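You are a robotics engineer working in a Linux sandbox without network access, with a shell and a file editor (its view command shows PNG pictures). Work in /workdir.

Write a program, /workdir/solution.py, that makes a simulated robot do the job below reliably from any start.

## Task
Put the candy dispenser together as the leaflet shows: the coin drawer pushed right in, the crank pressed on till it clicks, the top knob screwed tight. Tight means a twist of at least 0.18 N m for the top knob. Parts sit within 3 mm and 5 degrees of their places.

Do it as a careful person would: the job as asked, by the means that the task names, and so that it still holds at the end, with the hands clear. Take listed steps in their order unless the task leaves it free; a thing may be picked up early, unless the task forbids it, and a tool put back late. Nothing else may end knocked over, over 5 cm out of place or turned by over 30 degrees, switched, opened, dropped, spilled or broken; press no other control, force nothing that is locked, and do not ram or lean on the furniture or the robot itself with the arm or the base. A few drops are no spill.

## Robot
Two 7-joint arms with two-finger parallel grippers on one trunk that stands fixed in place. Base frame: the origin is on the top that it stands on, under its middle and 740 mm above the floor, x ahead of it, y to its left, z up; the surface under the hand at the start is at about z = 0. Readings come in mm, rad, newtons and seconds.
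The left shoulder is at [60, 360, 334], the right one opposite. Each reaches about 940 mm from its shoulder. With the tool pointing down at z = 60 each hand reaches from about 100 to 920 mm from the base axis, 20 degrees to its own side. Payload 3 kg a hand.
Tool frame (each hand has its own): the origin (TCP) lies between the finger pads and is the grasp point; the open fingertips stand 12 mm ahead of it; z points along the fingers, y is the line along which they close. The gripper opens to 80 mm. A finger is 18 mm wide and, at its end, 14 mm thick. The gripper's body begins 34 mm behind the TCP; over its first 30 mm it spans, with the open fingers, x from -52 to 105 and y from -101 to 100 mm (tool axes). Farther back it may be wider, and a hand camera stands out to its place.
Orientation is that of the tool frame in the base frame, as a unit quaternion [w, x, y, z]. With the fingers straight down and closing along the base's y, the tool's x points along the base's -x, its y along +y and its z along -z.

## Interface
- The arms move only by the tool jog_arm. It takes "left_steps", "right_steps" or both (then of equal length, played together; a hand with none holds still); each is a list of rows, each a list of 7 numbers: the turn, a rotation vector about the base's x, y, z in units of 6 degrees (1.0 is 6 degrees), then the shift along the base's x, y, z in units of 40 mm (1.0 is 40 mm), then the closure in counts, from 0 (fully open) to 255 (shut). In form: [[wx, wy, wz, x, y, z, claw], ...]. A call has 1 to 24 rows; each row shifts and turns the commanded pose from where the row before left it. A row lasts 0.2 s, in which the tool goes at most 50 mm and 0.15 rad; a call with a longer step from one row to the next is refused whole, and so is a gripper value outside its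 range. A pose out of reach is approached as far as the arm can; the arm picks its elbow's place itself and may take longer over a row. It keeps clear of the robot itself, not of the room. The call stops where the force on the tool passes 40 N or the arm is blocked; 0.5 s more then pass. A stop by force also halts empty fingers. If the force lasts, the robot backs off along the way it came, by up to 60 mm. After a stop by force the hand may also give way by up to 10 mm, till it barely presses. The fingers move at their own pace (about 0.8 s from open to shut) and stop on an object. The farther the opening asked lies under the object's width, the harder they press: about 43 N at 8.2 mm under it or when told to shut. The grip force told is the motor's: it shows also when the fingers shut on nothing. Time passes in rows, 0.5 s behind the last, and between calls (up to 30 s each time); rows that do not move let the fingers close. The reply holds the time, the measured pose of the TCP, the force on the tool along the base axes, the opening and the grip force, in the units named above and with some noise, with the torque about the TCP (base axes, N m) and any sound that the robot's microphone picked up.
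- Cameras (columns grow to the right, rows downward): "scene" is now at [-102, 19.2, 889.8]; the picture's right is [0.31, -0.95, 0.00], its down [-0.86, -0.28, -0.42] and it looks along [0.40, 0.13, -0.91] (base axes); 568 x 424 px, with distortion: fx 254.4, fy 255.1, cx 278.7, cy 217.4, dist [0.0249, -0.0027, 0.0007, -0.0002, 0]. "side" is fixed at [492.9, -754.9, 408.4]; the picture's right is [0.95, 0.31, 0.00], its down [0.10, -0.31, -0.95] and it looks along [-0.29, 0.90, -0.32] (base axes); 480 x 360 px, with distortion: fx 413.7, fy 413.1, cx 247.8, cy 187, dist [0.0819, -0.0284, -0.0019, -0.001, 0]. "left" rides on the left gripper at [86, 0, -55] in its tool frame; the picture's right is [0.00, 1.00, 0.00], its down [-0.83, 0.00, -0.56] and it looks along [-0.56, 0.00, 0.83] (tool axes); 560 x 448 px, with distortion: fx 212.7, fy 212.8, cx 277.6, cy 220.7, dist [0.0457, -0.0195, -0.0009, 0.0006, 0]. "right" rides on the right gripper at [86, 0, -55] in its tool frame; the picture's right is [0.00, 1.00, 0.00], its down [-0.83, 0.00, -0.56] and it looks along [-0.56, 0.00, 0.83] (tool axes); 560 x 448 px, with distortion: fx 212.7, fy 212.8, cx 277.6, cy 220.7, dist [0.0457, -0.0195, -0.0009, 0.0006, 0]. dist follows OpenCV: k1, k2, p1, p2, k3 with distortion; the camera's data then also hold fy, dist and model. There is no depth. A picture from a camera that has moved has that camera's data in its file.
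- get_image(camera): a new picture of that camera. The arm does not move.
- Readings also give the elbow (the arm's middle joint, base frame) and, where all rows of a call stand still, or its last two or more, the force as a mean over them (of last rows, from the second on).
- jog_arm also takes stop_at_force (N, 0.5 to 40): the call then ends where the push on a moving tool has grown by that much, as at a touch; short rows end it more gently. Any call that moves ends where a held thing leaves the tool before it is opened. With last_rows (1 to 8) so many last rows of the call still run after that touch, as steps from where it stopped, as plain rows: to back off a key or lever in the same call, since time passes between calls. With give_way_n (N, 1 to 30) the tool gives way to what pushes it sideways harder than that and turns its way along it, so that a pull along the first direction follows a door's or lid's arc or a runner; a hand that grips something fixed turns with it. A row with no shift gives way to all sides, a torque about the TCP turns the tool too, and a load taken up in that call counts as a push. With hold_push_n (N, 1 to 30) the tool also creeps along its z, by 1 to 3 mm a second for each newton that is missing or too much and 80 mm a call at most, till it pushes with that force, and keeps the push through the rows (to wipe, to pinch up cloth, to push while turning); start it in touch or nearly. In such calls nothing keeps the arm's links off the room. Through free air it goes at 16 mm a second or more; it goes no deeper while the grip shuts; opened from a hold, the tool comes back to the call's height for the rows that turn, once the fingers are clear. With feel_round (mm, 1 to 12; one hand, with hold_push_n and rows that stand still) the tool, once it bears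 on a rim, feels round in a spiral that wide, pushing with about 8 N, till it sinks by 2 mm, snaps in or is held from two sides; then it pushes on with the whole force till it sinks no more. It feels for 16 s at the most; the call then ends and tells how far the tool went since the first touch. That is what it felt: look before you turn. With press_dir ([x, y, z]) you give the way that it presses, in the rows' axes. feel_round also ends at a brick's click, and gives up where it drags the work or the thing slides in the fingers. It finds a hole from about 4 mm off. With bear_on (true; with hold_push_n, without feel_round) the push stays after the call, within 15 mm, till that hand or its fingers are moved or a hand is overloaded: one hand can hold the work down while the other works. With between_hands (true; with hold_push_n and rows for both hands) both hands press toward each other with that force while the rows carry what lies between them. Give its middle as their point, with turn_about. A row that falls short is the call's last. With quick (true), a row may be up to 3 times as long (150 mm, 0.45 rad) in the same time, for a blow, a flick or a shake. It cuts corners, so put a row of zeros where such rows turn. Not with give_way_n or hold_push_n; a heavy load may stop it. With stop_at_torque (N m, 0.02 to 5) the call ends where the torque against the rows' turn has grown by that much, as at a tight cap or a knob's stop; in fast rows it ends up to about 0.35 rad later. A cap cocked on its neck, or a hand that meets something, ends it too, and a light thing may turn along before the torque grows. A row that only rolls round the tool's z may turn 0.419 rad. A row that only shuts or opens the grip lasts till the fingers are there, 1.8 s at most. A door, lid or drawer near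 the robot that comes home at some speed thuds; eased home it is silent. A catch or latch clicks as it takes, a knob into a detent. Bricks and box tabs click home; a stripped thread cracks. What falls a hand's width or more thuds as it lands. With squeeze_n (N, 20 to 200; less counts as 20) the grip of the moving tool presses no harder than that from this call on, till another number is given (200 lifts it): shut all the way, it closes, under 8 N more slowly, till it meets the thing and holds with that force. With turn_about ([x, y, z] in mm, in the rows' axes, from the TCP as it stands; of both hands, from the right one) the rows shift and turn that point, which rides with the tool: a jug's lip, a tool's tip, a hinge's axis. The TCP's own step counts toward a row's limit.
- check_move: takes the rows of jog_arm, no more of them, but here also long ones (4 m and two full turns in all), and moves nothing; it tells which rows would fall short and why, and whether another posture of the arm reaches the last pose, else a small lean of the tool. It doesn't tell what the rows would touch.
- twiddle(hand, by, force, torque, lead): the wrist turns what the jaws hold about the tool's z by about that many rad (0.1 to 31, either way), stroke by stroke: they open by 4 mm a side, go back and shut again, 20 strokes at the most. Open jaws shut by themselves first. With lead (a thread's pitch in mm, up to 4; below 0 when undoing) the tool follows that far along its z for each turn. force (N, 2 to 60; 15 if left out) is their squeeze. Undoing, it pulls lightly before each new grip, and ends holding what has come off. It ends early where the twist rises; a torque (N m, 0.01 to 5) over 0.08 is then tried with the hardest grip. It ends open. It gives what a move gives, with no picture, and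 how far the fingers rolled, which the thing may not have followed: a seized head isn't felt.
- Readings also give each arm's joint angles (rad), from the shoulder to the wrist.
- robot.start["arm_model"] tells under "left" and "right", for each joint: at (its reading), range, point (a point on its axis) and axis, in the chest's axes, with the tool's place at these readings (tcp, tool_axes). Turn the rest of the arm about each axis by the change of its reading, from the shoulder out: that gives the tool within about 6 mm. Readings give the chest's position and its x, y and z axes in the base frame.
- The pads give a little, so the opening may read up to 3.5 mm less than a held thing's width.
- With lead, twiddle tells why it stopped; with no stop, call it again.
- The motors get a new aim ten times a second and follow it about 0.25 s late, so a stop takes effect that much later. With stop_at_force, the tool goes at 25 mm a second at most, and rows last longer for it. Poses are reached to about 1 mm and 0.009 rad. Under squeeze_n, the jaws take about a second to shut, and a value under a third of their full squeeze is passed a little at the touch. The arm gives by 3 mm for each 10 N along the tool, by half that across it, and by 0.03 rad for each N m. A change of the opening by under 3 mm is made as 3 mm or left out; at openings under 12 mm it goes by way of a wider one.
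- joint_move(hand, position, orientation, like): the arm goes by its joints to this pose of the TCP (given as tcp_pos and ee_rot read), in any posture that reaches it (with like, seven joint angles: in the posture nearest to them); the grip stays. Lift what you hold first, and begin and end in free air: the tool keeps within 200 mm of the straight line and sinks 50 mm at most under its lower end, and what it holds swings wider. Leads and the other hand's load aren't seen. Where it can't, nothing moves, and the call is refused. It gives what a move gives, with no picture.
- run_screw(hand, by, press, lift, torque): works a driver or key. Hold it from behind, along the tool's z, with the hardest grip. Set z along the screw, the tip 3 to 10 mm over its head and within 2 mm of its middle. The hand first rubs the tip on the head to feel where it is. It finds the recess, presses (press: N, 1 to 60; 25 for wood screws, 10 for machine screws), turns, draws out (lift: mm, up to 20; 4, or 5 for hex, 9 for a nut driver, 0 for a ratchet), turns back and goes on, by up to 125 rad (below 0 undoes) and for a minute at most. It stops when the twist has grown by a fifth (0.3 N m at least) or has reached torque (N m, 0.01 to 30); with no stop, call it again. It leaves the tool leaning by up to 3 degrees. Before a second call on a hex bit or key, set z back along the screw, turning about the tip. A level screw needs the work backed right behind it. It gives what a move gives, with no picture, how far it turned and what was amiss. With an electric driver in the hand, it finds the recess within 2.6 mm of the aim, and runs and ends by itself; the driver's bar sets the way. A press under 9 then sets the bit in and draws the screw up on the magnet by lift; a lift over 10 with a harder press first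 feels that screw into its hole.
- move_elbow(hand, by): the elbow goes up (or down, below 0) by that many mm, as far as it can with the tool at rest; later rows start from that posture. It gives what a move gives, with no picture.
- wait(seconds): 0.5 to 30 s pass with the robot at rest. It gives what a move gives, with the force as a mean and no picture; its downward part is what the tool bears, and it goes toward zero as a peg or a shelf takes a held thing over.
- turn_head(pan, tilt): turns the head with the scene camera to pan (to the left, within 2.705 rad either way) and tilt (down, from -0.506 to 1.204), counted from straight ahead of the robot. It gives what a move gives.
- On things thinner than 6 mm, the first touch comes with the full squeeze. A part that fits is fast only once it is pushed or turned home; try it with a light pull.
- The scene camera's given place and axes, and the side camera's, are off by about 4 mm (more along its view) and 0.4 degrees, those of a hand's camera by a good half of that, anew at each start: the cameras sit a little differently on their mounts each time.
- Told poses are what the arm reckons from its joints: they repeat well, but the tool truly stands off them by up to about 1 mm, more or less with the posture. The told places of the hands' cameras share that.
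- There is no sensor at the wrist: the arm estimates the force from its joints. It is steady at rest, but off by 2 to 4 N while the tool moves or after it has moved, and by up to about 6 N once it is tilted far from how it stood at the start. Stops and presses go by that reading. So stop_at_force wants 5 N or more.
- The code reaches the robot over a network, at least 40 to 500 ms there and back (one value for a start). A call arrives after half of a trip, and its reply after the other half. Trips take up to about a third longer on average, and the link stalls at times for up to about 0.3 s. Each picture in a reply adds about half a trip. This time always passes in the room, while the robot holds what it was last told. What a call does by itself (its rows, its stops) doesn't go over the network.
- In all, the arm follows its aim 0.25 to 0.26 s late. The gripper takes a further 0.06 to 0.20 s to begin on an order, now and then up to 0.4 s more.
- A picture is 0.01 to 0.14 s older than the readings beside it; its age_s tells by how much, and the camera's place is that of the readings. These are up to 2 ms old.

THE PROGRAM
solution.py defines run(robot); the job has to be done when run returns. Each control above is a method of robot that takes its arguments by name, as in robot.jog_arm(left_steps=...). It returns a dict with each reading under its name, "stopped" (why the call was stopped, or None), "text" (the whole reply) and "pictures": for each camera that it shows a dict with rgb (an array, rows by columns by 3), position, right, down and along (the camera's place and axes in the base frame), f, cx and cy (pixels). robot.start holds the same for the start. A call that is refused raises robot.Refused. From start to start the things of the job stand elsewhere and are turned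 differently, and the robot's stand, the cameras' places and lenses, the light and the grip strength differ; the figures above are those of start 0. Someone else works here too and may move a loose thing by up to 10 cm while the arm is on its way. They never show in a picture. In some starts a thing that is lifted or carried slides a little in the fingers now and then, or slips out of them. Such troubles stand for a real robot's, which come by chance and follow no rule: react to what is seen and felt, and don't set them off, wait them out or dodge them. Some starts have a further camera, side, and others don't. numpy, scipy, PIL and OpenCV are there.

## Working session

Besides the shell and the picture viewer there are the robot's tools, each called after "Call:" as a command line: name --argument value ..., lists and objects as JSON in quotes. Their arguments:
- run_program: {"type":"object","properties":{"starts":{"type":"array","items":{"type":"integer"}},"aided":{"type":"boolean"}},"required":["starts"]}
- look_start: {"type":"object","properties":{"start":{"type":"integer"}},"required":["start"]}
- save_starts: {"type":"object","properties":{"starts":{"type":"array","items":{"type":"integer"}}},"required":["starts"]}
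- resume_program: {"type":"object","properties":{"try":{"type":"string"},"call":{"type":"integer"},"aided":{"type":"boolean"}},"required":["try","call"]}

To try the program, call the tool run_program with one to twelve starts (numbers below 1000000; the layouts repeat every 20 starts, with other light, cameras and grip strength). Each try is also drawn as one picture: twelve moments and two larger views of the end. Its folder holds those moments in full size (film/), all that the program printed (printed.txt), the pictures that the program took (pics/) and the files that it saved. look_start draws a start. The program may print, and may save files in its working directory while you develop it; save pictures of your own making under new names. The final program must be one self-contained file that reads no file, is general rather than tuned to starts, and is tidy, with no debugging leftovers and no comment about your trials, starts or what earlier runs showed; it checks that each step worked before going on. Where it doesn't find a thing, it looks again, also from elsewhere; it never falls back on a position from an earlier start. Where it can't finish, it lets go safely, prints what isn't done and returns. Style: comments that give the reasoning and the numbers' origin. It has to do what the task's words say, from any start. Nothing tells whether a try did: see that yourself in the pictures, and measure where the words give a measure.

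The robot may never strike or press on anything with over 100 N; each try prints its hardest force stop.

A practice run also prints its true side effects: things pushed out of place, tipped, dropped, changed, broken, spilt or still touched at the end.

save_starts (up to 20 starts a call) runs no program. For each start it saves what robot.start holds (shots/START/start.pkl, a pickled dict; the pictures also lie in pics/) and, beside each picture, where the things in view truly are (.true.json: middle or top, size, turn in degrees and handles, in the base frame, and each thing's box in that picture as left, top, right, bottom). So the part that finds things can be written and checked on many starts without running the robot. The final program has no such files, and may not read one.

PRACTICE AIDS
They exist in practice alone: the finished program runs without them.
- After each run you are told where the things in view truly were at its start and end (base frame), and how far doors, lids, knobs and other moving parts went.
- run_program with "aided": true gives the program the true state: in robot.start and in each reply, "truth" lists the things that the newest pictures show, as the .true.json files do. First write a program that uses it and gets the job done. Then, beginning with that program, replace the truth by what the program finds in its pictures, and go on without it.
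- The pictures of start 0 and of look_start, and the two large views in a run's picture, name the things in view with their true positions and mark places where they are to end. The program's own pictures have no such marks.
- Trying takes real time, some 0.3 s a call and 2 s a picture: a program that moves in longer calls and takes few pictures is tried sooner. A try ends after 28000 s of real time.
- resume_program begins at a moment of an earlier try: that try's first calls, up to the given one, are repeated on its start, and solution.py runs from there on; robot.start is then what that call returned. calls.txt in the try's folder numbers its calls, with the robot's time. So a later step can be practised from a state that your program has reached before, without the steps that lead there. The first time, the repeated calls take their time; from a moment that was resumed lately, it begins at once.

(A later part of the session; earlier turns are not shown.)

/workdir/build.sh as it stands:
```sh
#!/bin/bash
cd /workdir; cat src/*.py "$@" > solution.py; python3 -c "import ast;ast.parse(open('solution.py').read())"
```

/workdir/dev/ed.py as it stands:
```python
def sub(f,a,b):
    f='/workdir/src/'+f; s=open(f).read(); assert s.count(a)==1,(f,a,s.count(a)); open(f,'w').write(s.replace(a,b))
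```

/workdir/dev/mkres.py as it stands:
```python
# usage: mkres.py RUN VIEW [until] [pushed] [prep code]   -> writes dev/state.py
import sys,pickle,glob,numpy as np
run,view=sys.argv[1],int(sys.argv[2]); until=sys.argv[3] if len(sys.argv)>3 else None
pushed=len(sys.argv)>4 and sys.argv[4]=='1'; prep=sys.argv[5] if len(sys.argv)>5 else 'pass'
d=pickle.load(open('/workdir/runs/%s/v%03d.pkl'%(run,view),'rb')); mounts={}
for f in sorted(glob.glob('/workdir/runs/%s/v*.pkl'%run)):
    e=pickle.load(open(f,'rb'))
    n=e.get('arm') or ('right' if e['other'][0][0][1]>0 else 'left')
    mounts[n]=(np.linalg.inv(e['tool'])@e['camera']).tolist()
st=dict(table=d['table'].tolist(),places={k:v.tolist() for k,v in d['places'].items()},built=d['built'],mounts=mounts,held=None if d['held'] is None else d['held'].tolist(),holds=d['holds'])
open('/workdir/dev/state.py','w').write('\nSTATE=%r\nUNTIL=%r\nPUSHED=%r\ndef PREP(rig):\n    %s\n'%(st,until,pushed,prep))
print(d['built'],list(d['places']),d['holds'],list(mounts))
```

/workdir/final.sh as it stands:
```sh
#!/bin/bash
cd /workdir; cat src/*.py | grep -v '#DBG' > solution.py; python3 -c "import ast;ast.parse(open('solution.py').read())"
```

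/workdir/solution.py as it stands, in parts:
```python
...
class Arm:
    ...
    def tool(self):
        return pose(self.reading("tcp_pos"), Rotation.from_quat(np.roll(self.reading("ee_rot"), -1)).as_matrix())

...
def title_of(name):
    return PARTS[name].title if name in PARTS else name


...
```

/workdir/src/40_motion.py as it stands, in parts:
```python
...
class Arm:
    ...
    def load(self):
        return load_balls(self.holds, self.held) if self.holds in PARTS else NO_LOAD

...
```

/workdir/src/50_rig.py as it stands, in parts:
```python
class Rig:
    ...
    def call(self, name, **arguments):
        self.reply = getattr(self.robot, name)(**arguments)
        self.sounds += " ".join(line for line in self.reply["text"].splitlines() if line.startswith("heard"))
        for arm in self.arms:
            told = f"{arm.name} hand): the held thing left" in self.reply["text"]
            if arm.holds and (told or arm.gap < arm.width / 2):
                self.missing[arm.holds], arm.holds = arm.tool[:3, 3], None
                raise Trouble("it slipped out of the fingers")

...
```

View /tmp/z.png

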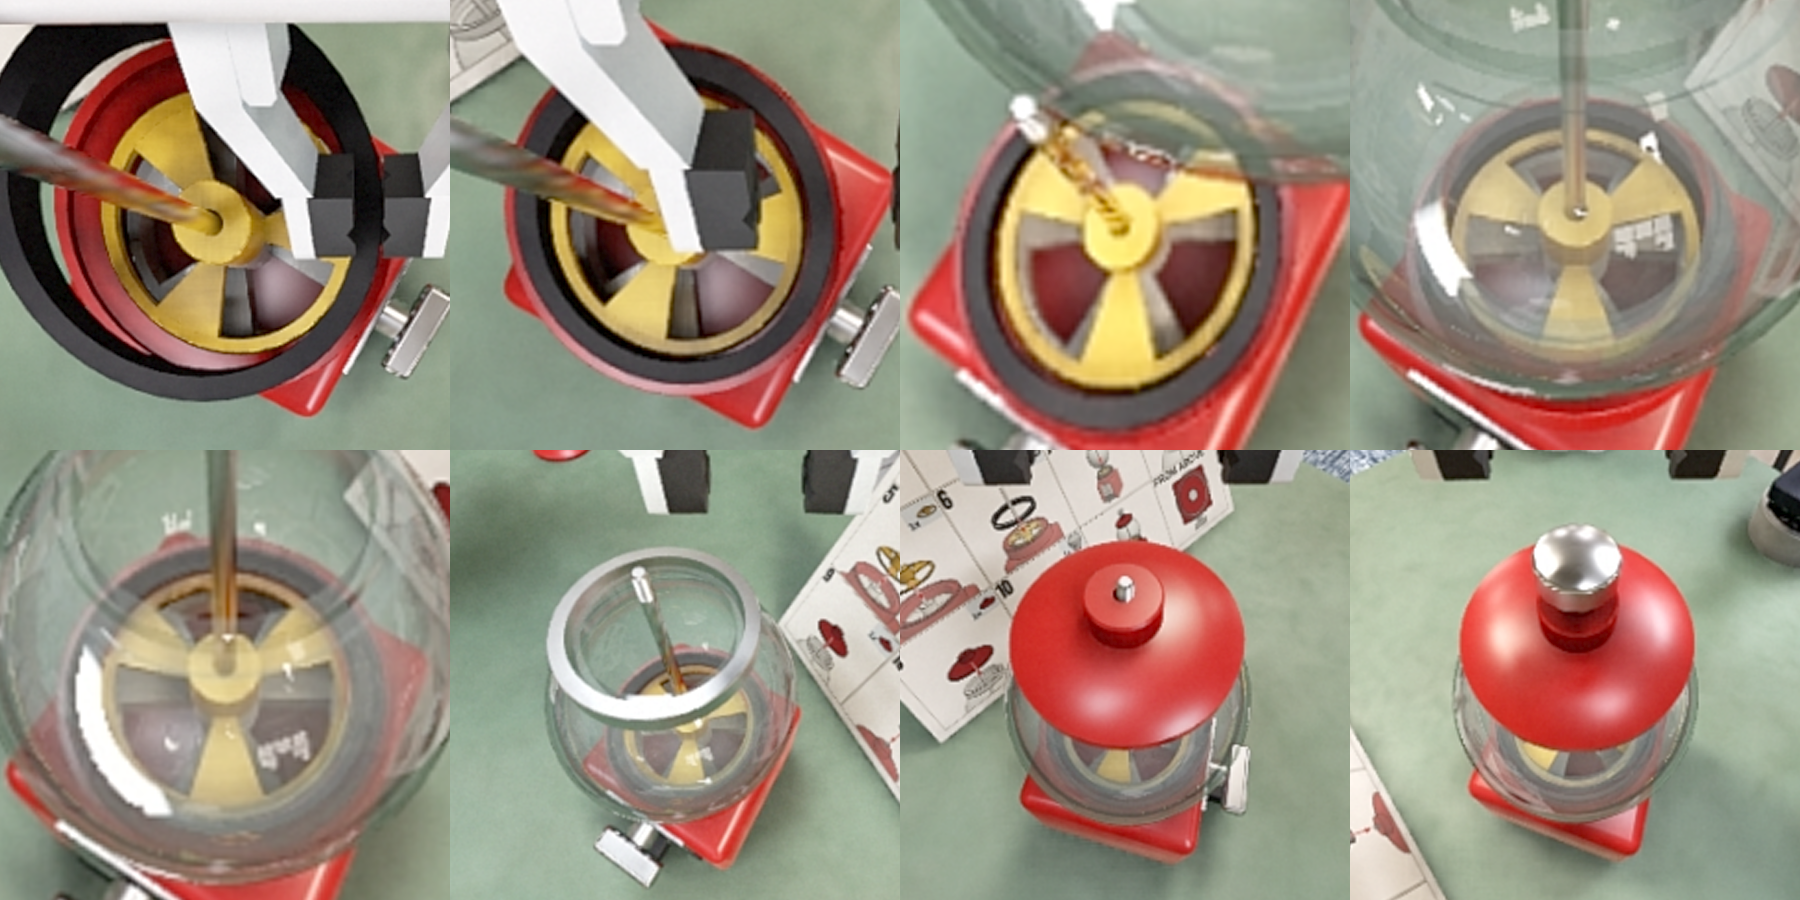

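```bash
cd /workdir && cat > /tmp/a.py <<'E'
import glob,cv2,numpy as np,json
fs=sorted(glob.glob('runs/100_start231/pics/*.png')); fs=[f for f in fs if 50<int(f.split('/')[-1][:3])<150]
for f in fs: print(f[-14:],json.load(open(f[:-3]+'json'))['position'],end='; ')
ims=[cv2.resize(cv2.imread(f),(360,288))[::-1,::-1] for f in fs[:8]]
cv2.imwrite('/tmp/z2.png',np.vstack([np.hstack(ims[:4]),np.hstack(ims[4:])]))
E
python3 /tmp/a.py; cat runs/100_start231/printed.txt | cut -c1-200; sed -n 50,75p runs/100_start231/calls.txt | grep -v -E "(jog_arm|joint_move|get_image|check_move)$"
```

```text
s/052_left.png [258.5, 250.2, 445.0]; s/057_left.png [449.5, 256.7, 445.0]; s/062_left.png [264.3, 62.5, 445.4]; /072_right.png [335.0, 208.8, 386.5]; s/096_left.png [283.8, 250.2, 445.2]; s/101_left.png [469.6, 243.9, 445.2]; s/105_left.png [288.2, 442.4, 445.2]; s/110_left.png [271.1, 62.4, 445.4]; s/116_left.png [322.8, 62.3, 392.6]; s/118_left.png [322.4, 62.3, 134.0]; s/136_left.png [496.5, 479.9, 440.5]; s/139_left.png [495.7, 481.1, 181.3]; Not done: putting on the coin drawer, pushing the drawer home, putting on the crank, putting on the dispensing wheel, lining up the dispensing wheel, putting on the guard plate, lining up the guard pl
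```

View /tmp/z2.png

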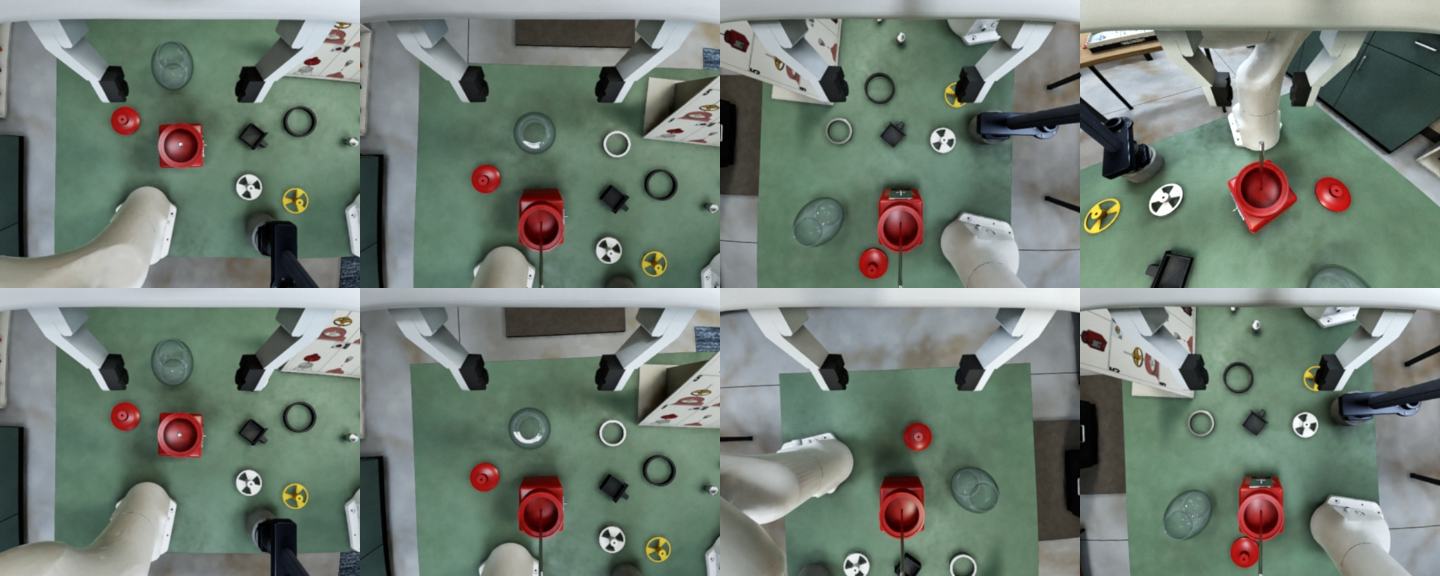

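```bash
cd /workdir && python3 dev/mkres.py 101_start231 7 drawer 0 "rig.places['base']=pose([282,253,0],spin(-92*DEG)); rig.places.pop('drawer'); rig.missing['drawer']=np.array([200.,-60,0])" && ./build.sh dev/log.py dev/state.py dev/res.py; sed -n '205p;234p' runs/100_start231/calls.txt
```

```text
[] ['base', 'leaflet', 'dome', 'guard', 'wheel', 'gasket', 'drawer', 'ring', 'globe', 'knob', 'crank'] None ['right', 'left']
205 559.0 s get_image
234 633.8 s jog_arm
```

Call:
resume_program --try "100_start231" --call 184 --aided true

```text
start 231: the program ran to its end; ended at 1003 s after 202 calls; force stops 1, the hardest at 41 N; side effects: none; picture: runs/102_start231/film.png
truly, at the start (base frame, mm): candy dispenser base middle [209.0, 220.0, 134.0], turned -2.0 degrees; dispensing wheel middle [133.0, 40.0, 11.0], turned 44.0 degrees; guard plate middle [92.0, -107.0, 9.0], turned 153.0 degrees; globe gasket middle [339.0, -120.0, 5.0], turned 157.0 degrees; dispenser globe middle [486.0, 277.0, 53.0], turned 105.0 degrees; top ring middle [462.0, 20.0, 6.0], turned -45.0 degrees; dispenser dome middle [341.0, 429.0, 14.0], turned 171.0 degrees; coin drawer middle [286.0, 19.0, 11.0], turned -38.0 degrees; dispenser crank middle [342.0, -347.0, 9.0], turned 101.0 degrees; top knob middle [276.0, -269.0, 13.0], turned 50.0 degrees; leaflet middle [563.0, -279.0, 133.0], turned -95.0 degrees
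truly, at the end (base frame, mm): candy dispenser base middle [283.0, 256.0, 134.0], turned -2.0 degrees; dispensing wheel middle [133.0, 40.0, 11.0], turned 44.0 degrees; guard plate middle [92.0, -107.0, 9.0], turned 153.0 degrees; globe gasket middle [339.0, -120.0, 5.0], turned 157.0 degrees; dispenser globe middle [486.0, 277.0, 53.0], turned 105.0 degrees; top ring middle [462.0, 20.0, 6.0], turned -45.0 degrees; dispenser dome middle [341.0, 429.0, 14.0], turned 171.0 degrees; coin drawer middle [281.0, 217.0, 20.0], turned -2.0 degrees; dispenser crank middle [342.0, -347.0, 9.0], turned 101.0 degrees; top knob middle [276.0, -269.0, 13.0], turned 50.0 degrees
 498/  0 v0 SETBACK resumed [d01]
1003/174 v29 END
```

```bash
cd /workdir && grep -v -E " (find|base) " runs/102_start231/log.txt | cut -c1-150 | head -30; sed -n 108,150p runs/100_start231/calls.txt | awk '{printf "%s:%s:%s ",$1,$2,substr($4,1,3)}'; cat > /tmp/a.py <<'E'
import glob,cv2,numpy as np,json
fs=sorted(glob.glob('runs/100_start231/pics/*.png')); fs=[f for f in fs if 130<int(f.split('/')[-1][:3])<200]
for f in fs[:8]: print(f[-12:],json.load(open(f[:-3]+'json'))['position'],end='; ')
ims=[cv2.resize(cv2.imread(f),(360,288))[::-1,::-1] for f in fs[:4]]
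cv2.imwrite('/tmp/z2.png',np.hstack(ims[:4]))
E
python3 /tmp/a.py
```

```text
 498/  0 v0 STEP placing the base
 498/  0 v0 SETBACK resumed [d01]
 570/ 47 v5 fallen drawer 4 0.43 [(0.56, 175), (0.51, 5), (0.5, 5), (0.49, 5), (0.48, 5)]
 570/ 47 v5 lies drawer 175 176 | true-est [ 1.   0.6 -1.7] yaw 0
 614/ 58 v5 take drawer left lean 11 cost 10.54
 645/ 59 v6 laid drawer 175 lean 10 short 0.59 | true-est [-0.3  0.1 -1.7] yaw 0
 710/101 v11 fallen drawer 4 0.46 [(0.68, 5), (0.67, 175), (0.67, 5), (0.66, 5)]
 710/101 v11 lies drawer 175 176 | true-est [ 0.4  0.8 -2.2] yaw -0
 743/105 v11 take drawer left lean 53 cost 0.28
 786/106 v12 laid drawer 71 lean -51 short 0.64 | true-est [ 0.4 -0.7  0.4] yaw -1
 848/146 v17 fallen drawer 4 0.67 [(0.68, 0), (0.67, 0), (0.66, 0), (0.61, 180), (0.58, 180)]
 848/146 v17 lies drawer 0 0 | true-est [-0.3  1.1 -0. ] yaw 0
 848/153 v17 here 5.04
 848/171 v17 station [282. 253.] -60 [] 0.00 4.40
 848/171 v17 STEP putting on the coin drawer
 881/171 v17 take drawer left lean 45 cost 1.29
 888/172 v19 lying drawer 0.87 170 | true-est [-0.1  0.6 -0. ] yaw -0
 923/173 v22 doorstep 0.59 [ 1. -0.  0.] | true-est [-0.  -1.2 -0. ] yaw -0
 939/173 v23 deep 32.63 0.40 11.24 | true-est [-0.1 -0.4  0.3] yaw 0
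 951/173 v24 deep 31.51 1.85 10.14 | true-est [-0.3 -1.1  0.3] yaw 0
 957/173 v25 deep 32.06 0.50 11.54 | true-est [-0.4 -1.4 -0.1] yaw 0
 968/173 v26 deep 0.00 0.39 9.64 | true-est [ 0.4 -1.5  0.8] yaw 0
 975/173 v26 STEP pushing the drawer home
 998/174 v29 out 0.15 [-0.9 -7.6  0.5] | true-est [-0.  -0.4  0. ] yaw 0
1003/174 v29 END
108:302.6:joi 109:303.9:jog 110:304.4:che 111:306.0:jog 112:306.5:get 113:310.2:jog 114:310.7:get 115:313.4:jog 116:316.8:jog 117:318.3:jog 118:322.7:jog 119:326.1:joi 120:327.5:jog 121:330.9:joi 122:332.7:jog 123:333.2:che 124:333.7:get 125:344.4:joi 126:347.7:joi 127:350.6:joi 128:352.4:jog 129:352.9:che 130:355.1:jog 131:355.6:get 132:359.5:jog 133:362.0:joi 134:363.1:jog 135:363.6:che 136:365.9:jog 137:366.3:get 138:369.2:jog 139:372.4:joi 140:373.7:jog 141:374.2:che 142:376.3:jog 143:376.9:get 144:380.1:jog 145:382.9:joi 146:384.0:jog 147:384.5:che 148:386.8:jog 149:387.2:get 150:390.4:jog 136_left.png [496.5, 479.9, 440.5]; 139_left.png [495.7, 481.1, 181.3]; 150_left.png [271.5, 100.6, 445.0]; 58_right.png [98.2, -91.3, 274.6]; 64_right.png [193.8, -185.9, 275.2]; 71_right.png [288.6, -90.1, 274.4]; 78_right.png [193.2, 4.6, 274.8]; 84_right.png [194.5, -91.8, 444.2]; 
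```

View /tmp/z2.png

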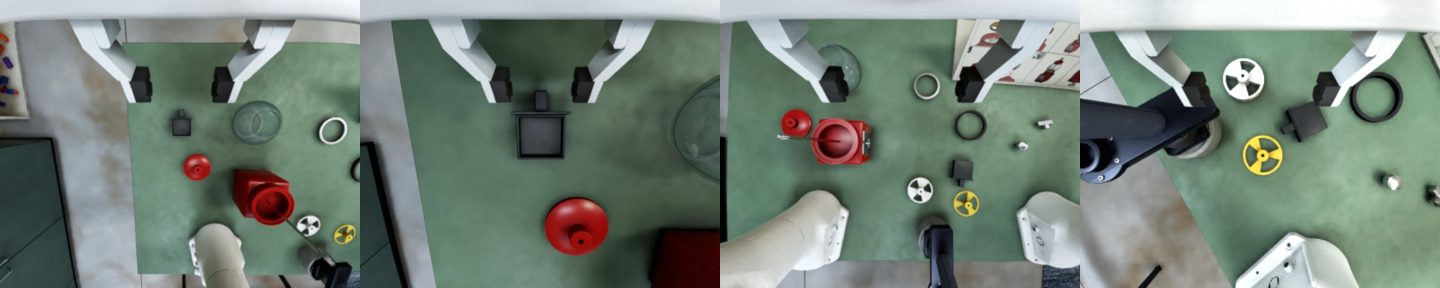

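```bash
cd /workdir && ./final.sh && awk 'length>120' solution.py; cp -r src /tmp/src_w19b
```

```text
(no output)
```

Call:
run_program --starts '[233,234,235,236,237,238,239,240,241,242]'

```text
start 233: the simulator could not run this start; take another

start 234: the program ran to its end; ended at 1194 s after 469 calls; force stops 0; side effects: none; picture: runs/103_start234/film.png
truly, at the start (base frame, mm): candy dispenser base middle [229.0, 157.0, 134.0], turned -20.0 degrees; dispensing wheel middle [271.0, 312.0, 11.0], turned 69.0 degrees; guard plate middle [261.0, -148.0, 9.0], turned 17.0 degrees; globe gasket middle [179.0, -26.0, 5.0], turned -79.0 degrees; dispenser globe middle [422.0, 315.0, 53.0], turned -94.0 degrees; top ring middle [385.0, 136.0, 6.0], turned -136.0 degrees; dispenser dome middle [401.0, 463.0, 14.0], turned 109.0 degrees; coin drawer middle [209.0, 439.0, 11.0], turned -159.0 degrees; dispenser crank middle [59.0, -138.0, 9.0], turned 152.0 degrees; top knob middle [377.0, -87.0, 13.0], turned 147.0 degrees; leaflet middle [525.0, -211.0, 133.0], turned -92.0 degrees
truly, at the end (base frame, mm): candy dispenser base middle [235.0, 149.0, 134.0], turned -20.0 degrees; dispensing wheel middle [236.0, 151.0, 111.0], turned -19.0 degrees; guard plate middle [236.0, 152.0, 131.0], turned -20.0 degrees; globe gasket middle [237.0, 151.0, 127.0], turned -99.0 degrees; dispenser globe middle [237.0, 151.0, 178.0], turned -144.0 degrees; top ring middle [237.0, 151.0, 229.0], turned 172.0 degrees; dispenser dome middle [236.0, 152.0, 245.0], turned 149.0 degrees; coin drawer middle [221.0, 111.0, 20.0], turned -20.0 degrees; dispenser crank middle [212.0, 83.0, 72.0], turned -20.0 degrees; top knob middle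 [236.0, 151.0, 271.0], turned 102.0 degrees
The candy dispenser is put together.

start 235: the program ran to its end; ended at 2085 s after 835 calls; force stops 0; side effects: none; picture: runs/103_start235/film.png
truly, at the start (base frame, mm): candy dispenser base middle [251.0, -164.0, 134.0], turned -87.0 degrees; dispensing wheel middle [238.0, 249.0, 11.0], turned 149.0 degrees; guard plate middle [224.0, -313.0, 9.0], turned -80.0 degrees; globe gasket middle [123.0, 92.0, 5.0], turned 102.0 degrees; dispenser globe middle [496.0, 307.0, 53.0], turned -43.0 degrees; top ring middle [312.0, -1.0, 6.0], turned -92.0 degrees; dispenser dome middle [381.0, 539.0, 14.0], turned -86.0 degrees; coin drawer middle [240.0, 537.0, 11.0], turned -49.0 degrees; dispenser crank middle [356.0, -312.0, 9.0], turned -31.0 degrees; top knob middle [374.0, -165.0, 13.0], turned 127.0 degrees; leaflet middle [569.0, -67.0, 133.0], turned -93.0 degrees
truly, at the end (base frame, mm): candy dispenser base middle [210.0, -127.0, 134.0], turned -180.0 degrees; dispensing wheel middle [210.0, -129.0, 111.0], turned 178.0 degrees; guard plate middle [210.0, -130.0, 131.0], turned -57.0 degrees; globe gasket middle [210.0, -129.0, 127.0], turned 129.0 degrees; dispenser globe middle [210.0, -128.0, 178.0], turned -119.0 degrees; top ring middle [210.0, -129.0, 229.0], turned 162.0 degrees; dispenser dome middle [210.0, -129.0, 245.0], turned 170.0 degrees; coin drawer middle [209.0, -87.0, 20.0], turned -180.0 degrees; dispenser crank middle [210.0, -57.0, 72.0], turned -180.0 degrees; top knob middle [210.0, -129.0, 271.0], turned 142.0 degrees
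The candy dispenser is put together.

start 236: the program ran to its end; ended at 1077 s after 448 calls; force stops 0; side effects: none; picture: runs/103_start236/film.png
truly, at the start (base frame, mm): candy dispenser base middle [409.0, 64.0, 134.0], turned -22.0 degrees; dispensing wheel middle [164.0, -57.0, 11.0], turned 81.0 degrees; guard plate middle [331.0, -354.0, 9.0], turned 158.0 degrees; globe gasket middle [238.0, 99.0, 5.0], turned -83.0 degrees; dispenser globe middle [373.0, 261.0, 53.0], turned -82.0 degrees; top ring middle [330.0, -136.0, 6.0], turned 21.0 degrees; dispenser dome middle [421.0, 407.0, 14.0], turned -62.0 degrees; coin drawer middle [222.0, 404.0, 11.0], turned 144.0 degrees; dispenser crank middle [108.0, -170.0, 9.0], turned -55.0 degrees; top knob middle [251.0, -43.0, 13.0], turned -52.0 degrees; leaflet middle [573.0, -250.0, 133.0], turned -89.0 degrees
truly, at the end (base frame, mm): candy dispenser base middle [406.0, 67.0, 134.0], turned 94.0 degrees; dispensing wheel middle [404.0, 67.0, 111.0], turned 96.0 degrees; guard plate middle [403.0, 67.0, 131.0], turned 92.0 degrees; globe gasket middle [403.0, 66.0, 127.0], turned -130.0 degrees; dispenser globe middle [404.0, 66.0, 178.0], turned -108.0 degrees; top ring middle [404.0, 66.0, 229.0], turned 29.0 degrees; dispenser dome middle [404.0, 66.0, 245.0], turned 163.0 degrees; coin drawer middle [446.0, 71.0, 20.0], turned 94.0 degrees; dispenser crank middle [476.0, 72.0, 72.0], turned 94.0 degrees; top knob middle [403.0, 67.0, 271.0], turned -74.0 degrees
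The candy dispenser is put together.

start 237: the program ran to its end; ended at 1474 s after 654 calls; force stops 0; side effects: none; picture: runs/103_start237/film.png
truly, at the start (base frame, mm): candy dispenser base middle [420.0, 91.0, 134.0], turned 75.0 degrees; dispensing wheel middle [251.0, -76.0, 11.0], turned 102.0 degrees; guard plate middle [307.0, -322.0, 9.0], turned -69.0 degrees; globe gasket middle [263.0, 66.0, 5.0], turned 70.0 degrees; dispenser globe middle [454.0, 267.0, 53.0], turned -115.0 degrees; top ring middle [395.0, -123.0, 6.0], turned 96.0 degrees; dispenser dome middle [320.0, 428.0, 14.0], turned 17.0 degrees; coin drawer middle [283.0, 249.0, 11.0], turned 78.0 degrees; dispenser crank middle [156.0, -272.0, 9.0], turned 41.0 degrees; top knob middle [266.0, -191.0, 13.0], turned 100.0 degrees; leaflet middle [588.0, -212.0, 133.0], turned -90.0 degrees
truly, at the end (base frame, mm): candy dispenser base middle [510.0, 101.0, 134.0], turned -62.0 degrees; dispensing wheel middle [512.0, 102.0, 111.0], turned -62.0 degrees; guard plate middle [512.0, 102.0, 131.0], turned 177.0 degrees; globe gasket middle [511.0, 103.0, 127.0], turned 157.0 degrees; dispenser globe middle [511.0, 104.0, 178.0], turned -146.0 degrees; top ring middle [512.0, 103.0, 229.0], turned 128.0 degrees; dispenser dome middle [512.0, 102.0, 245.0], turned 120.0 degrees; coin drawer middle [474.0, 82.0, 20.0], turned -62.0 degrees; dispenser crank middle [448.0, 68.0, 72.0], turned -62.0 degrees; top knob middle [512.0, 102.0, 271.0], turned 111.0 degrees
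The candy dispenser is put together.

start 238: the program ran to its end; ended at 970 s after 472 calls; force stops 0; side effects: none; picture: runs/103_start238/film.png
truly, at the start (base frame, mm): candy dispenser base middle [371.0, 12.0, 134.0], turned 161.0 degrees; dispensing wheel middle [180.0, 212.0, 11.0], turned 23.0 degrees; guard plate middle [358.0, -271.0, 9.0], turned -139.0 degrees; globe gasket middle [190.0, 91.0, 5.0], turned -9.0 degrees; dispenser globe middle [370.0, 320.0, 53.0], turned 154.0 degrees; top ring middle [237.0, -116.0, 6.0], turned -84.0 degrees; dispenser dome middle [342.0, 528.0, 14.0], turned 153.0 degrees; coin drawer middle [190.0, 444.0, 11.0], turned -159.0 degrees; dispenser crank middle [391.0, -425.0, 9.0], turned -104.0 degrees; top knob middle [103.0, -187.0, 13.0], turned -70.0 degrees; leaflet middle [583.0, -245.0, 133.0], turned -89.0 degrees
truly, at the end (base frame, mm): candy dispenser base middle [369.0, 10.0, 134.0], turned 88.0 degrees; dispensing wheel middle [367.0, 11.0, 111.0], turned -33.0 degrees; guard plate middle [367.0, 11.0, 131.0], turned -31.0 degrees; globe gasket middle [367.0, 10.0, 127.0], turned -76.0 degrees; dispenser globe middle [367.0, 10.0, 178.0], turned 92.0 degrees; top ring middle [367.0, 10.0, 229.0], turned -102.0 degrees; dispenser dome middle [367.0, 11.0, 245.0], turned 91.0 degrees; coin drawer middle [411.0, 9.0, 20.0], turned 88.0 degrees; dispenser crank middle [439.0, 8.0, 72.0], turned 88.0 degrees; top knob middle [367.0, 10.0, 271.0], turned -87.0 degrees
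The candy dispenser is put together.

start 239: the program ran to its end; ended at 1370 s after 530 calls; force stops 0; side effects: none; picture: runs/103_start239/film.png
truly, at the start (base frame, mm): candy dispenser base middle [181.0, 135.0, 134.0], turned -28.0 degrees; dispensing wheel middle [187.0, 297.0, 11.0], turned 65.0 degrees; guard plate middle [390.0, -142.0, 9.0], turned 24.0 degrees; globe gasket middle [251.0, -47.0, 5.0], turned -68.0 degrees; dispenser globe middle [371.0, 258.0, 53.0], turned -174.0 degrees; top ring middle [390.0, 117.0, 6.0], turned -148.0 degrees; dispenser dome middle [328.0, 443.0, 14.0], turned -145.0 degrees; coin drawer middle [201.0, 419.0, 11.0], turned 13.0 degrees; dispenser crank middle [77.0, -209.0, 9.0], turned -19.0 degrees; top knob middle [134.0, -88.0, 13.0], turned 179.0 degrees; leaflet middle [576.0, -106.0, 133.0], turned -86.0 degrees
truly, at the end (base frame, mm): candy dispenser base middle [210.0, 96.0, 134.0], turned 38.0 degrees; dispensing wheel middle [208.0, 98.0, 111.0], turned -82.0 degrees; guard plate middle [209.0, 98.0, 131.0], turned 158.0 degrees; globe gasket middle [209.0, 98.0, 127.0], turned -112.0 degrees; dispenser globe middle [209.0, 98.0, 178.0], turned -167.0 degrees; top ring middle [209.0, 98.0, 229.0], turned -125.0 degrees; dispenser dome middle [209.0, 97.0, 245.0], turned -150.0 degrees; coin drawer middle [234.0, 64.0, 20.0], turned 38.0 degrees; dispenser crank middle [253.0, 41.0, 72.0], turned 38.0 degrees; top knob middle [209.0, 98.0, 271.0], turned 131.0 degrees
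The candy dispenser is put together.

start 240: the program ran to its end; ended at 997 s after 438 calls; force stops 0; side effects: none; picture: runs/103_start240/film.png
truly, at the start (base frame, mm): candy dispenser base middle [402.0, 7.0, 134.0], turned -79.0 degrees; dispensing wheel middle [105.0, 510.0, 11.0], turned 14.0 degrees; guard plate middle [224.0, -260.0, 9.0], turned -94.0 degrees; globe gasket middle [135.0, 20.0, 5.0], turned -177.0 degrees; dispenser globe middle [439.0, 306.0, 53.0], turned 180.0 degrees; top ring middle [371.0, -134.0, 6.0], turned -91.0 degrees; dispenser dome middle [386.0, 570.0, 14.0], turned 58.0 degrees; coin drawer middle [301.0, 313.0, 11.0], turned -11.0 degrees; dispenser crank middle [285.0, -103.0, 14.0], turned -115.0 degrees; top knob middle [69.0, -169.0, 13.0], turned 148.0 degrees; leaflet middle [593.0, -85.0, 133.0], turned -91.0 degrees
truly, at the end (base frame, mm): candy dispenser base middle [358.0, 26.0, 134.0], turned -63.0 degrees; dispensing wheel middle [360.0, 28.0, 111.0], turned -62.0 degrees; guard plate middle [361.0, 28.0, 131.0], turned -65.0 degrees; globe gasket middle [361.0, 27.0, 127.0], turned 80.0 degrees; dispenser globe middle [361.0, 27.0, 178.0], turned 147.0 degrees; top ring middle [360.0, 27.0, 229.0], turned -75.0 degrees; dispenser dome middle [361.0, 28.0, 245.0], turned -26.0 degrees; coin drawer middle [323.0, 7.0, 20.0], turned -63.0 degrees; dispenser crank middle [296.0, -6.0, 72.0], turned -63.0 degrees; top knob middle [360.0, 27.0, 271.0], turned 159.0 degrees
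The candy dispenser is put together.

start 241: the program ran to its end; ended at 1161 s after 528 calls; force stops 0; side effects: none; picture: runs/103_start241/film.png
truly, at the start (base frame, mm): candy dispenser base middle [398.0, 371.0, 134.0], turned -81.0 degrees; dispensing wheel middle [254.0, 275.0, 11.0], turned -144.0 degrees; guard plate middle [76.0, -183.0, 9.0], turned -11.0 degrees; globe gasket middle [138.0, 104.0, 5.0], turned -41.0 degrees; dispenser globe middle [491.0, 204.0, 53.0], turned -100.0 degrees; top ring middle [260.0, -47.0, 6.0], turned 128.0 degrees; dispenser dome middle [367.0, 620.0, 14.0], turned -140.0 degrees; coin drawer middle [129.0, 558.0, 11.0], turned 108.0 degrees; dispenser crank middle [308.0, -328.0, 9.0], turned 31.0 degrees; top knob middle [416.0, -130.0, 13.0], turned -111.0 degrees; leaflet middle [594.0, -120.0, 133.0], turned -90.0 degrees
truly, at the end (base frame, mm): candy dispenser base middle [399.0, 371.0, 134.0], turned 135.0 degrees; dispensing wheel middle [398.0, 370.0, 111.0], turned -106.0 degrees; guard plate middle [398.0, 370.0, 131.0], turned 17.0 degrees; globe gasket middle [398.0, 369.0, 127.0], turned -4.0 degrees; dispenser globe middle [398.0, 369.0, 178.0], turned -71.0 degrees; top ring middle [398.0, 370.0, 229.0], turned 173.0 degrees; dispenser dome middle [398.0, 370.0, 245.0], turned -66.0 degrees; coin drawer middle [428.0, 399.0, 20.0], turned 135.0 degrees; dispenser crank middle [449.0, 420.0, 72.0], turned 135.0 degrees; top knob middle [397.0, 370.0, 271.0], turned 173.0 degrees
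The candy dispenser is put together.

start 242: the program ran to its end; ended at 1103 s after 449 calls; force stops 0; side effects: none; picture: runs/103_start242/film.png
truly, at the start (base frame, mm): candy dispenser base middle [221.0, 138.0, 134.0], turned 24.0 degrees; dispensing wheel middle [211.0, 299.0, 11.0], turned 98.0 degrees; guard plate middle [63.0, -184.0, 9.0], turned -179.0 degrees; globe gasket middle [184.0, -17.0, 5.0], turned 113.0 degrees; dispenser globe middle [479.0, 302.0, 53.0], turned -159.0 degrees; top ring middle [393.0, 1.0, 6.0], turned -62.0 degrees; dispenser dome middle [453.0, 538.0, 14.0], turned -121.0 degrees; coin drawer middle [237.0, 600.0, 11.0], turned 103.0 degrees; dispenser crank middle [345.0, -187.0, 9.0], turned 75.0 degrees; top knob middle [293.0, 9.0, 13.0], turned -34.0 degrees; leaflet middle [592.0, -123.0, 133.0], turned -89.0 degrees
truly, at the end (base frame, mm): candy dispenser base middle [220.0, 139.0, 134.0], turned 32.0 degrees; dispensing wheel middle [219.0, 141.0, 111.0], turned 32.0 degrees; guard plate middle [219.0, 141.0, 131.0], turned 153.0 degrees; globe gasket middle [220.0, 140.0, 127.0], turned 128.0 degrees; dispenser globe middle [220.0, 140.0, 178.0], turned -128.0 degrees; top ring middle [220.0, 141.0, 229.0], turned -59.0 degrees; dispenser dome middle [219.0, 141.0, 245.0], turned -29.0 degrees; coin drawer middle [241.0, 104.0, 20.0], turned 32.0 degrees; dispenser crank middle [257.0, 79.0, 72.0], turned 32.0 degrees; top knob middle [219.0, 141.0, 271.0], turned -160.0 degrees
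The candy dispenser is put together.
```

```bash
cd /workdir; md5sum solution.py runs/103_start242/solution.py; grep -n -i -E "log\(|DBG|pickle|open\(|truth|runs?/|start [0-9]|layout|earlier run|trial|TODO|import " solution.py; grep -n "print(" solution.py; python3 - <<'E'
import ast,collections,re
s=open('solution.py').read(); t=ast.parse(s)
names=[n.name for n in ast.walk(t) if isinstance(n,(ast.FunctionDef,ast.ClassDef))]
names+=[x.id for n in t.body if isinstance(n,ast.Assign) for tt in n.targets for x in ast.walk(tt) if isinstance(x,ast.Name)]
print('unused',[n for n in names if len(re.findall(r'\b%s\b'%n,s))<2])
for f in ast.walk(t):
    if isinstance(f,ast.FunctionDef):
        st={x.id for x in ast.walk(f) if isinstance(x,ast.Name) and isinstance(x.ctx,ast.Store)}
        ld={x.id for x in ast.walk(f) if isinstance(x,ast.Name) and isinstance(x.ctx,ast.Load)}
        u=st-ld-{'_'}
        if u: print(f.name,u)
E
head -12 solution.py; grep -c "" solution.py
```

```text
005ae3335b46d9966851d61874eb23a7  solution.py
005ae3335b46d9966851d61874eb23a7  runs/103_start242/solution.py
1:import contextlib
2:import copy
3:import itertools
4:import math
6:import cv2
7:import numpy as np
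8:from scipy.spatial.transform import Rotation
748:    logs = np.log(view.smooth + 4.0)
2842:        return print(f"Not done: lining up the {title_of(name)}.")
3034:        print("The candy dispenser is put together.")
3036:        print(f"Not done: {', '.join(title for title, _ in steps)}. It failed because {trouble}.")
unused ['__add__']
import contextlib
import copy
import itertools
import math

import cv2
import numpy as np
from scipy.spatial.transform import Rotation

# Lengths are in mm, angles in rad, forces in N. A pose is a 4 x 4 matrix.

DEG = math.pi / 180
3037
```

View /workdir/runs/103_start235/film.png

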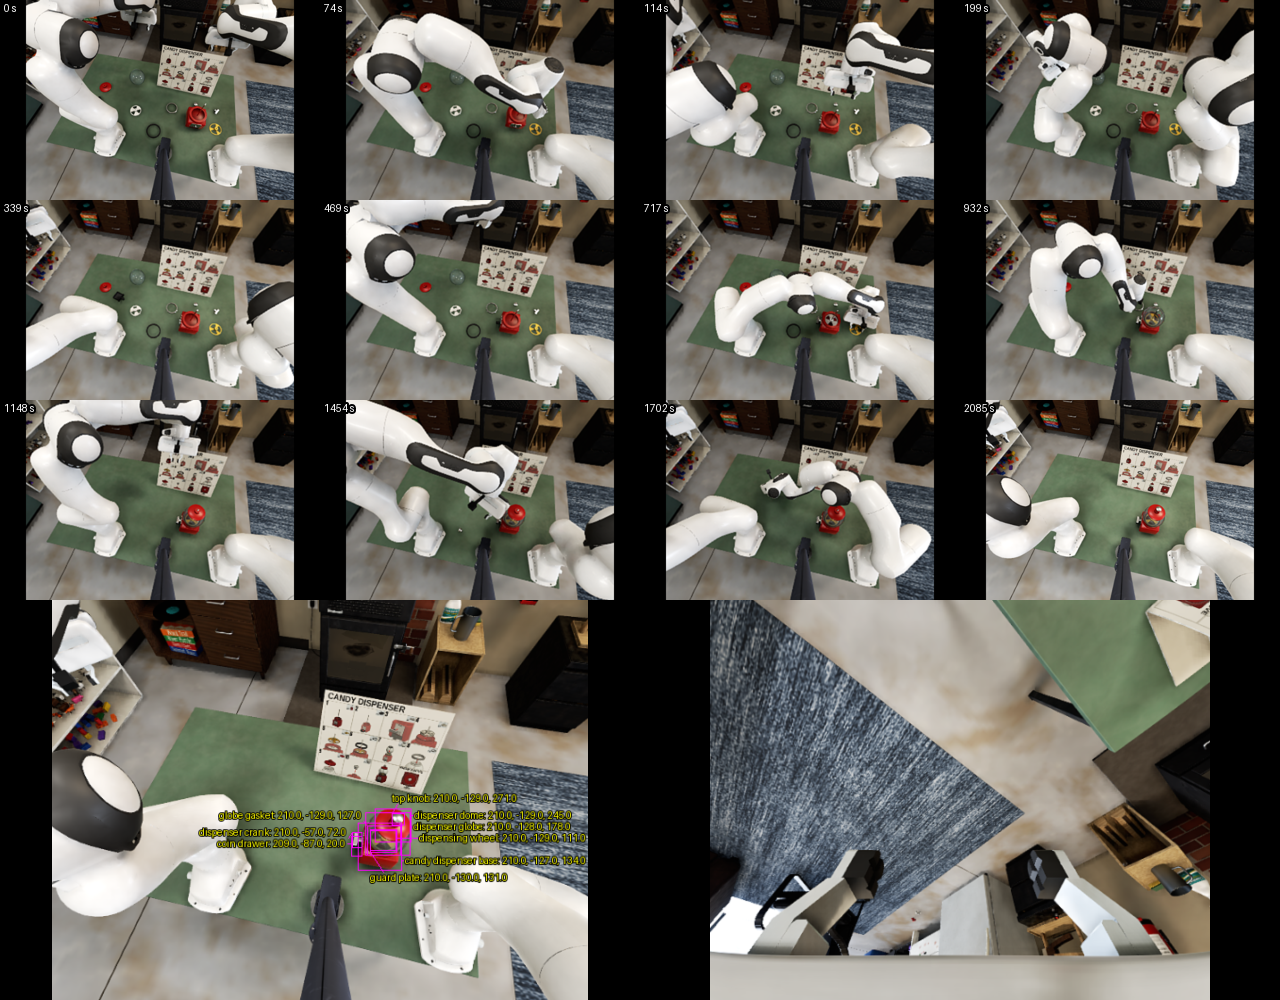

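```bash
cd /workdir && python3 - <<'E'
exec(open('dev/ed.py').read())
sub('10_basics.py','import contextlib\n','''"""Puts the candy dispenser together in the leaflet's order.

The hands' cameras find the parts by their patterns, and measure them by laying models of their edges on the
pictures. The base is first set where both hands can get at it. Then the drawer is slid in, and the crank is
pressed on while the other hand holds the base. The wheel, the guard, the gasket, the globe, the ring and the
dome go over the rod, and the knob is screwed down on them.

Each step is checked by sight, touch or sound. After a setback the hands are got clear, whatever may have
moved is found anew and set upright, and the step is tried again.
"""

import contextlib
''')
sub('50_rig.py','''                self.missing[arm.holds], arm.holds = arm.tool[:3, 3], None
''','''                print(f"The {title_of(arm.holds)} has slipped out of the fingers.")
                self.missing[arm.holds], arm.holds = arm.tool[:3, 3], None
''')
E
grep -n -A2 "^def title_of" src/*.py; grep -n "\.holds *=\|\.holds,.*=\|seize(" src/*.py | cut -c1-150; ./final.sh; awk 'length>120' solution.py; python3 -c "
import solution; print(solution.title_of('base'),'|',solution.title_of('globe'))"; rm -rf __pycache__; cp -r src /tmp/src_w19c
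```

```text
src/60_survey.py:12:def title_of(name):
src/60_survey.py-13-    return PARTS[name].title if name in PARTS else name
src/60_survey.py-14-
src/40_motion.py:61:        self.holds, self.held = None, None   # the name of what it holds, and that thing's pose in the tool frame
src/40_motion.py:271:    def seize(self, name, width):
src/40_motion.py:275:            self.holds, self.width = name, self.gap
src/40_motion.py:276:        return self.holds == name
src/40_motion.py:283:        self.holds = None
src/50_rig.py:27:                self.missing[arm.holds], arm.holds = arm.tool[:3, 3], None
src/80_steps.py:20:    log("in hand", arm.holds, arm.gap, *[(round(f.support, 2), f.count, (inverse(view.tool) @ f.frame)[:3, 3], turn_vector((inverse
src/80_steps.py:21:    if slid.support > found.support + (0.3 if arm.holds == "crank" else 0.15):   # its chrome shows few true edges
src/80_steps.py:53:    if not arm.seize(name, grip.width):
src/80_steps.py:174:    if not arm.seize("base", 6.0):
src/85_front.py:25:    if come_down(arm, tool, (hover - tool)[:3, 3]) > 3.0 or not arm.seize("base", 6.0):
src/85_front.py:33:        if arm.other.holds == "base" and arm.way_back and apart(arm.tool, arm.way_back[0])[0] < 70.0:
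src/85_front.py:36:        if arm.holds == "base":
src/85_front.py:38:            arm.holds = None
src/87_stack.py:116:        if name not in DISCS and come_down(arm, let_go) < 3.0 and arm.seize(name, arm.width):
src/90_run.py:12:        arm = next((arm for arm in rig.arms if arm.holds == name), None) or pick_up(rig, name)
base | globe
```

```bash
cd /workdir && ./final.sh && awk 'length>120' solution.py | wc -l && wc -l solution.py && python -c "import ast;ast.parse(open('solution.py').read())" && grep -c DBG solution.py; head -40 solution.py
```

```text
0
3049 solution.py
0
"""Puts the candy dispenser together in the leaflet's order.

The hands' cameras find the parts by their patterns, and measure them by laying models of their edges on the
pictures. The base is first set where both hands can get at it. Then the drawer is slid in, and the crank is
pressed on while the other hand holds the base. The wheel, the guard, the gasket, the globe, the ring and the
dome go over the rod, and the knob is screwed down on them.

Each step is checked by sight, touch or sound. After a setback the hands are got clear, whatever may have
moved is found anew and set upright, and the step is tried again.
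"""

import contextlib
import copy
import itertools
import math

import cv2
import numpy as np
from scipy.spatial.transform import Rotation

# Lengths are in mm, angles in rad, forces in N. A pose is a 4 x 4 matrix.

DEG = math.pi / 180
UP = np.array([0.0, 0.0, 1.0])
HANDS = ("left", "right")


class Trouble(Exception):
    """A step did not work. The caller tries again, or gives up safely."""


def turn(vector):
    return Rotation.from_rotvec(vector).as_matrix()


def turn_vector(matrix):
    return Rotation.from_matrix(matrix).as_rotvec()


def spin(angle):
```

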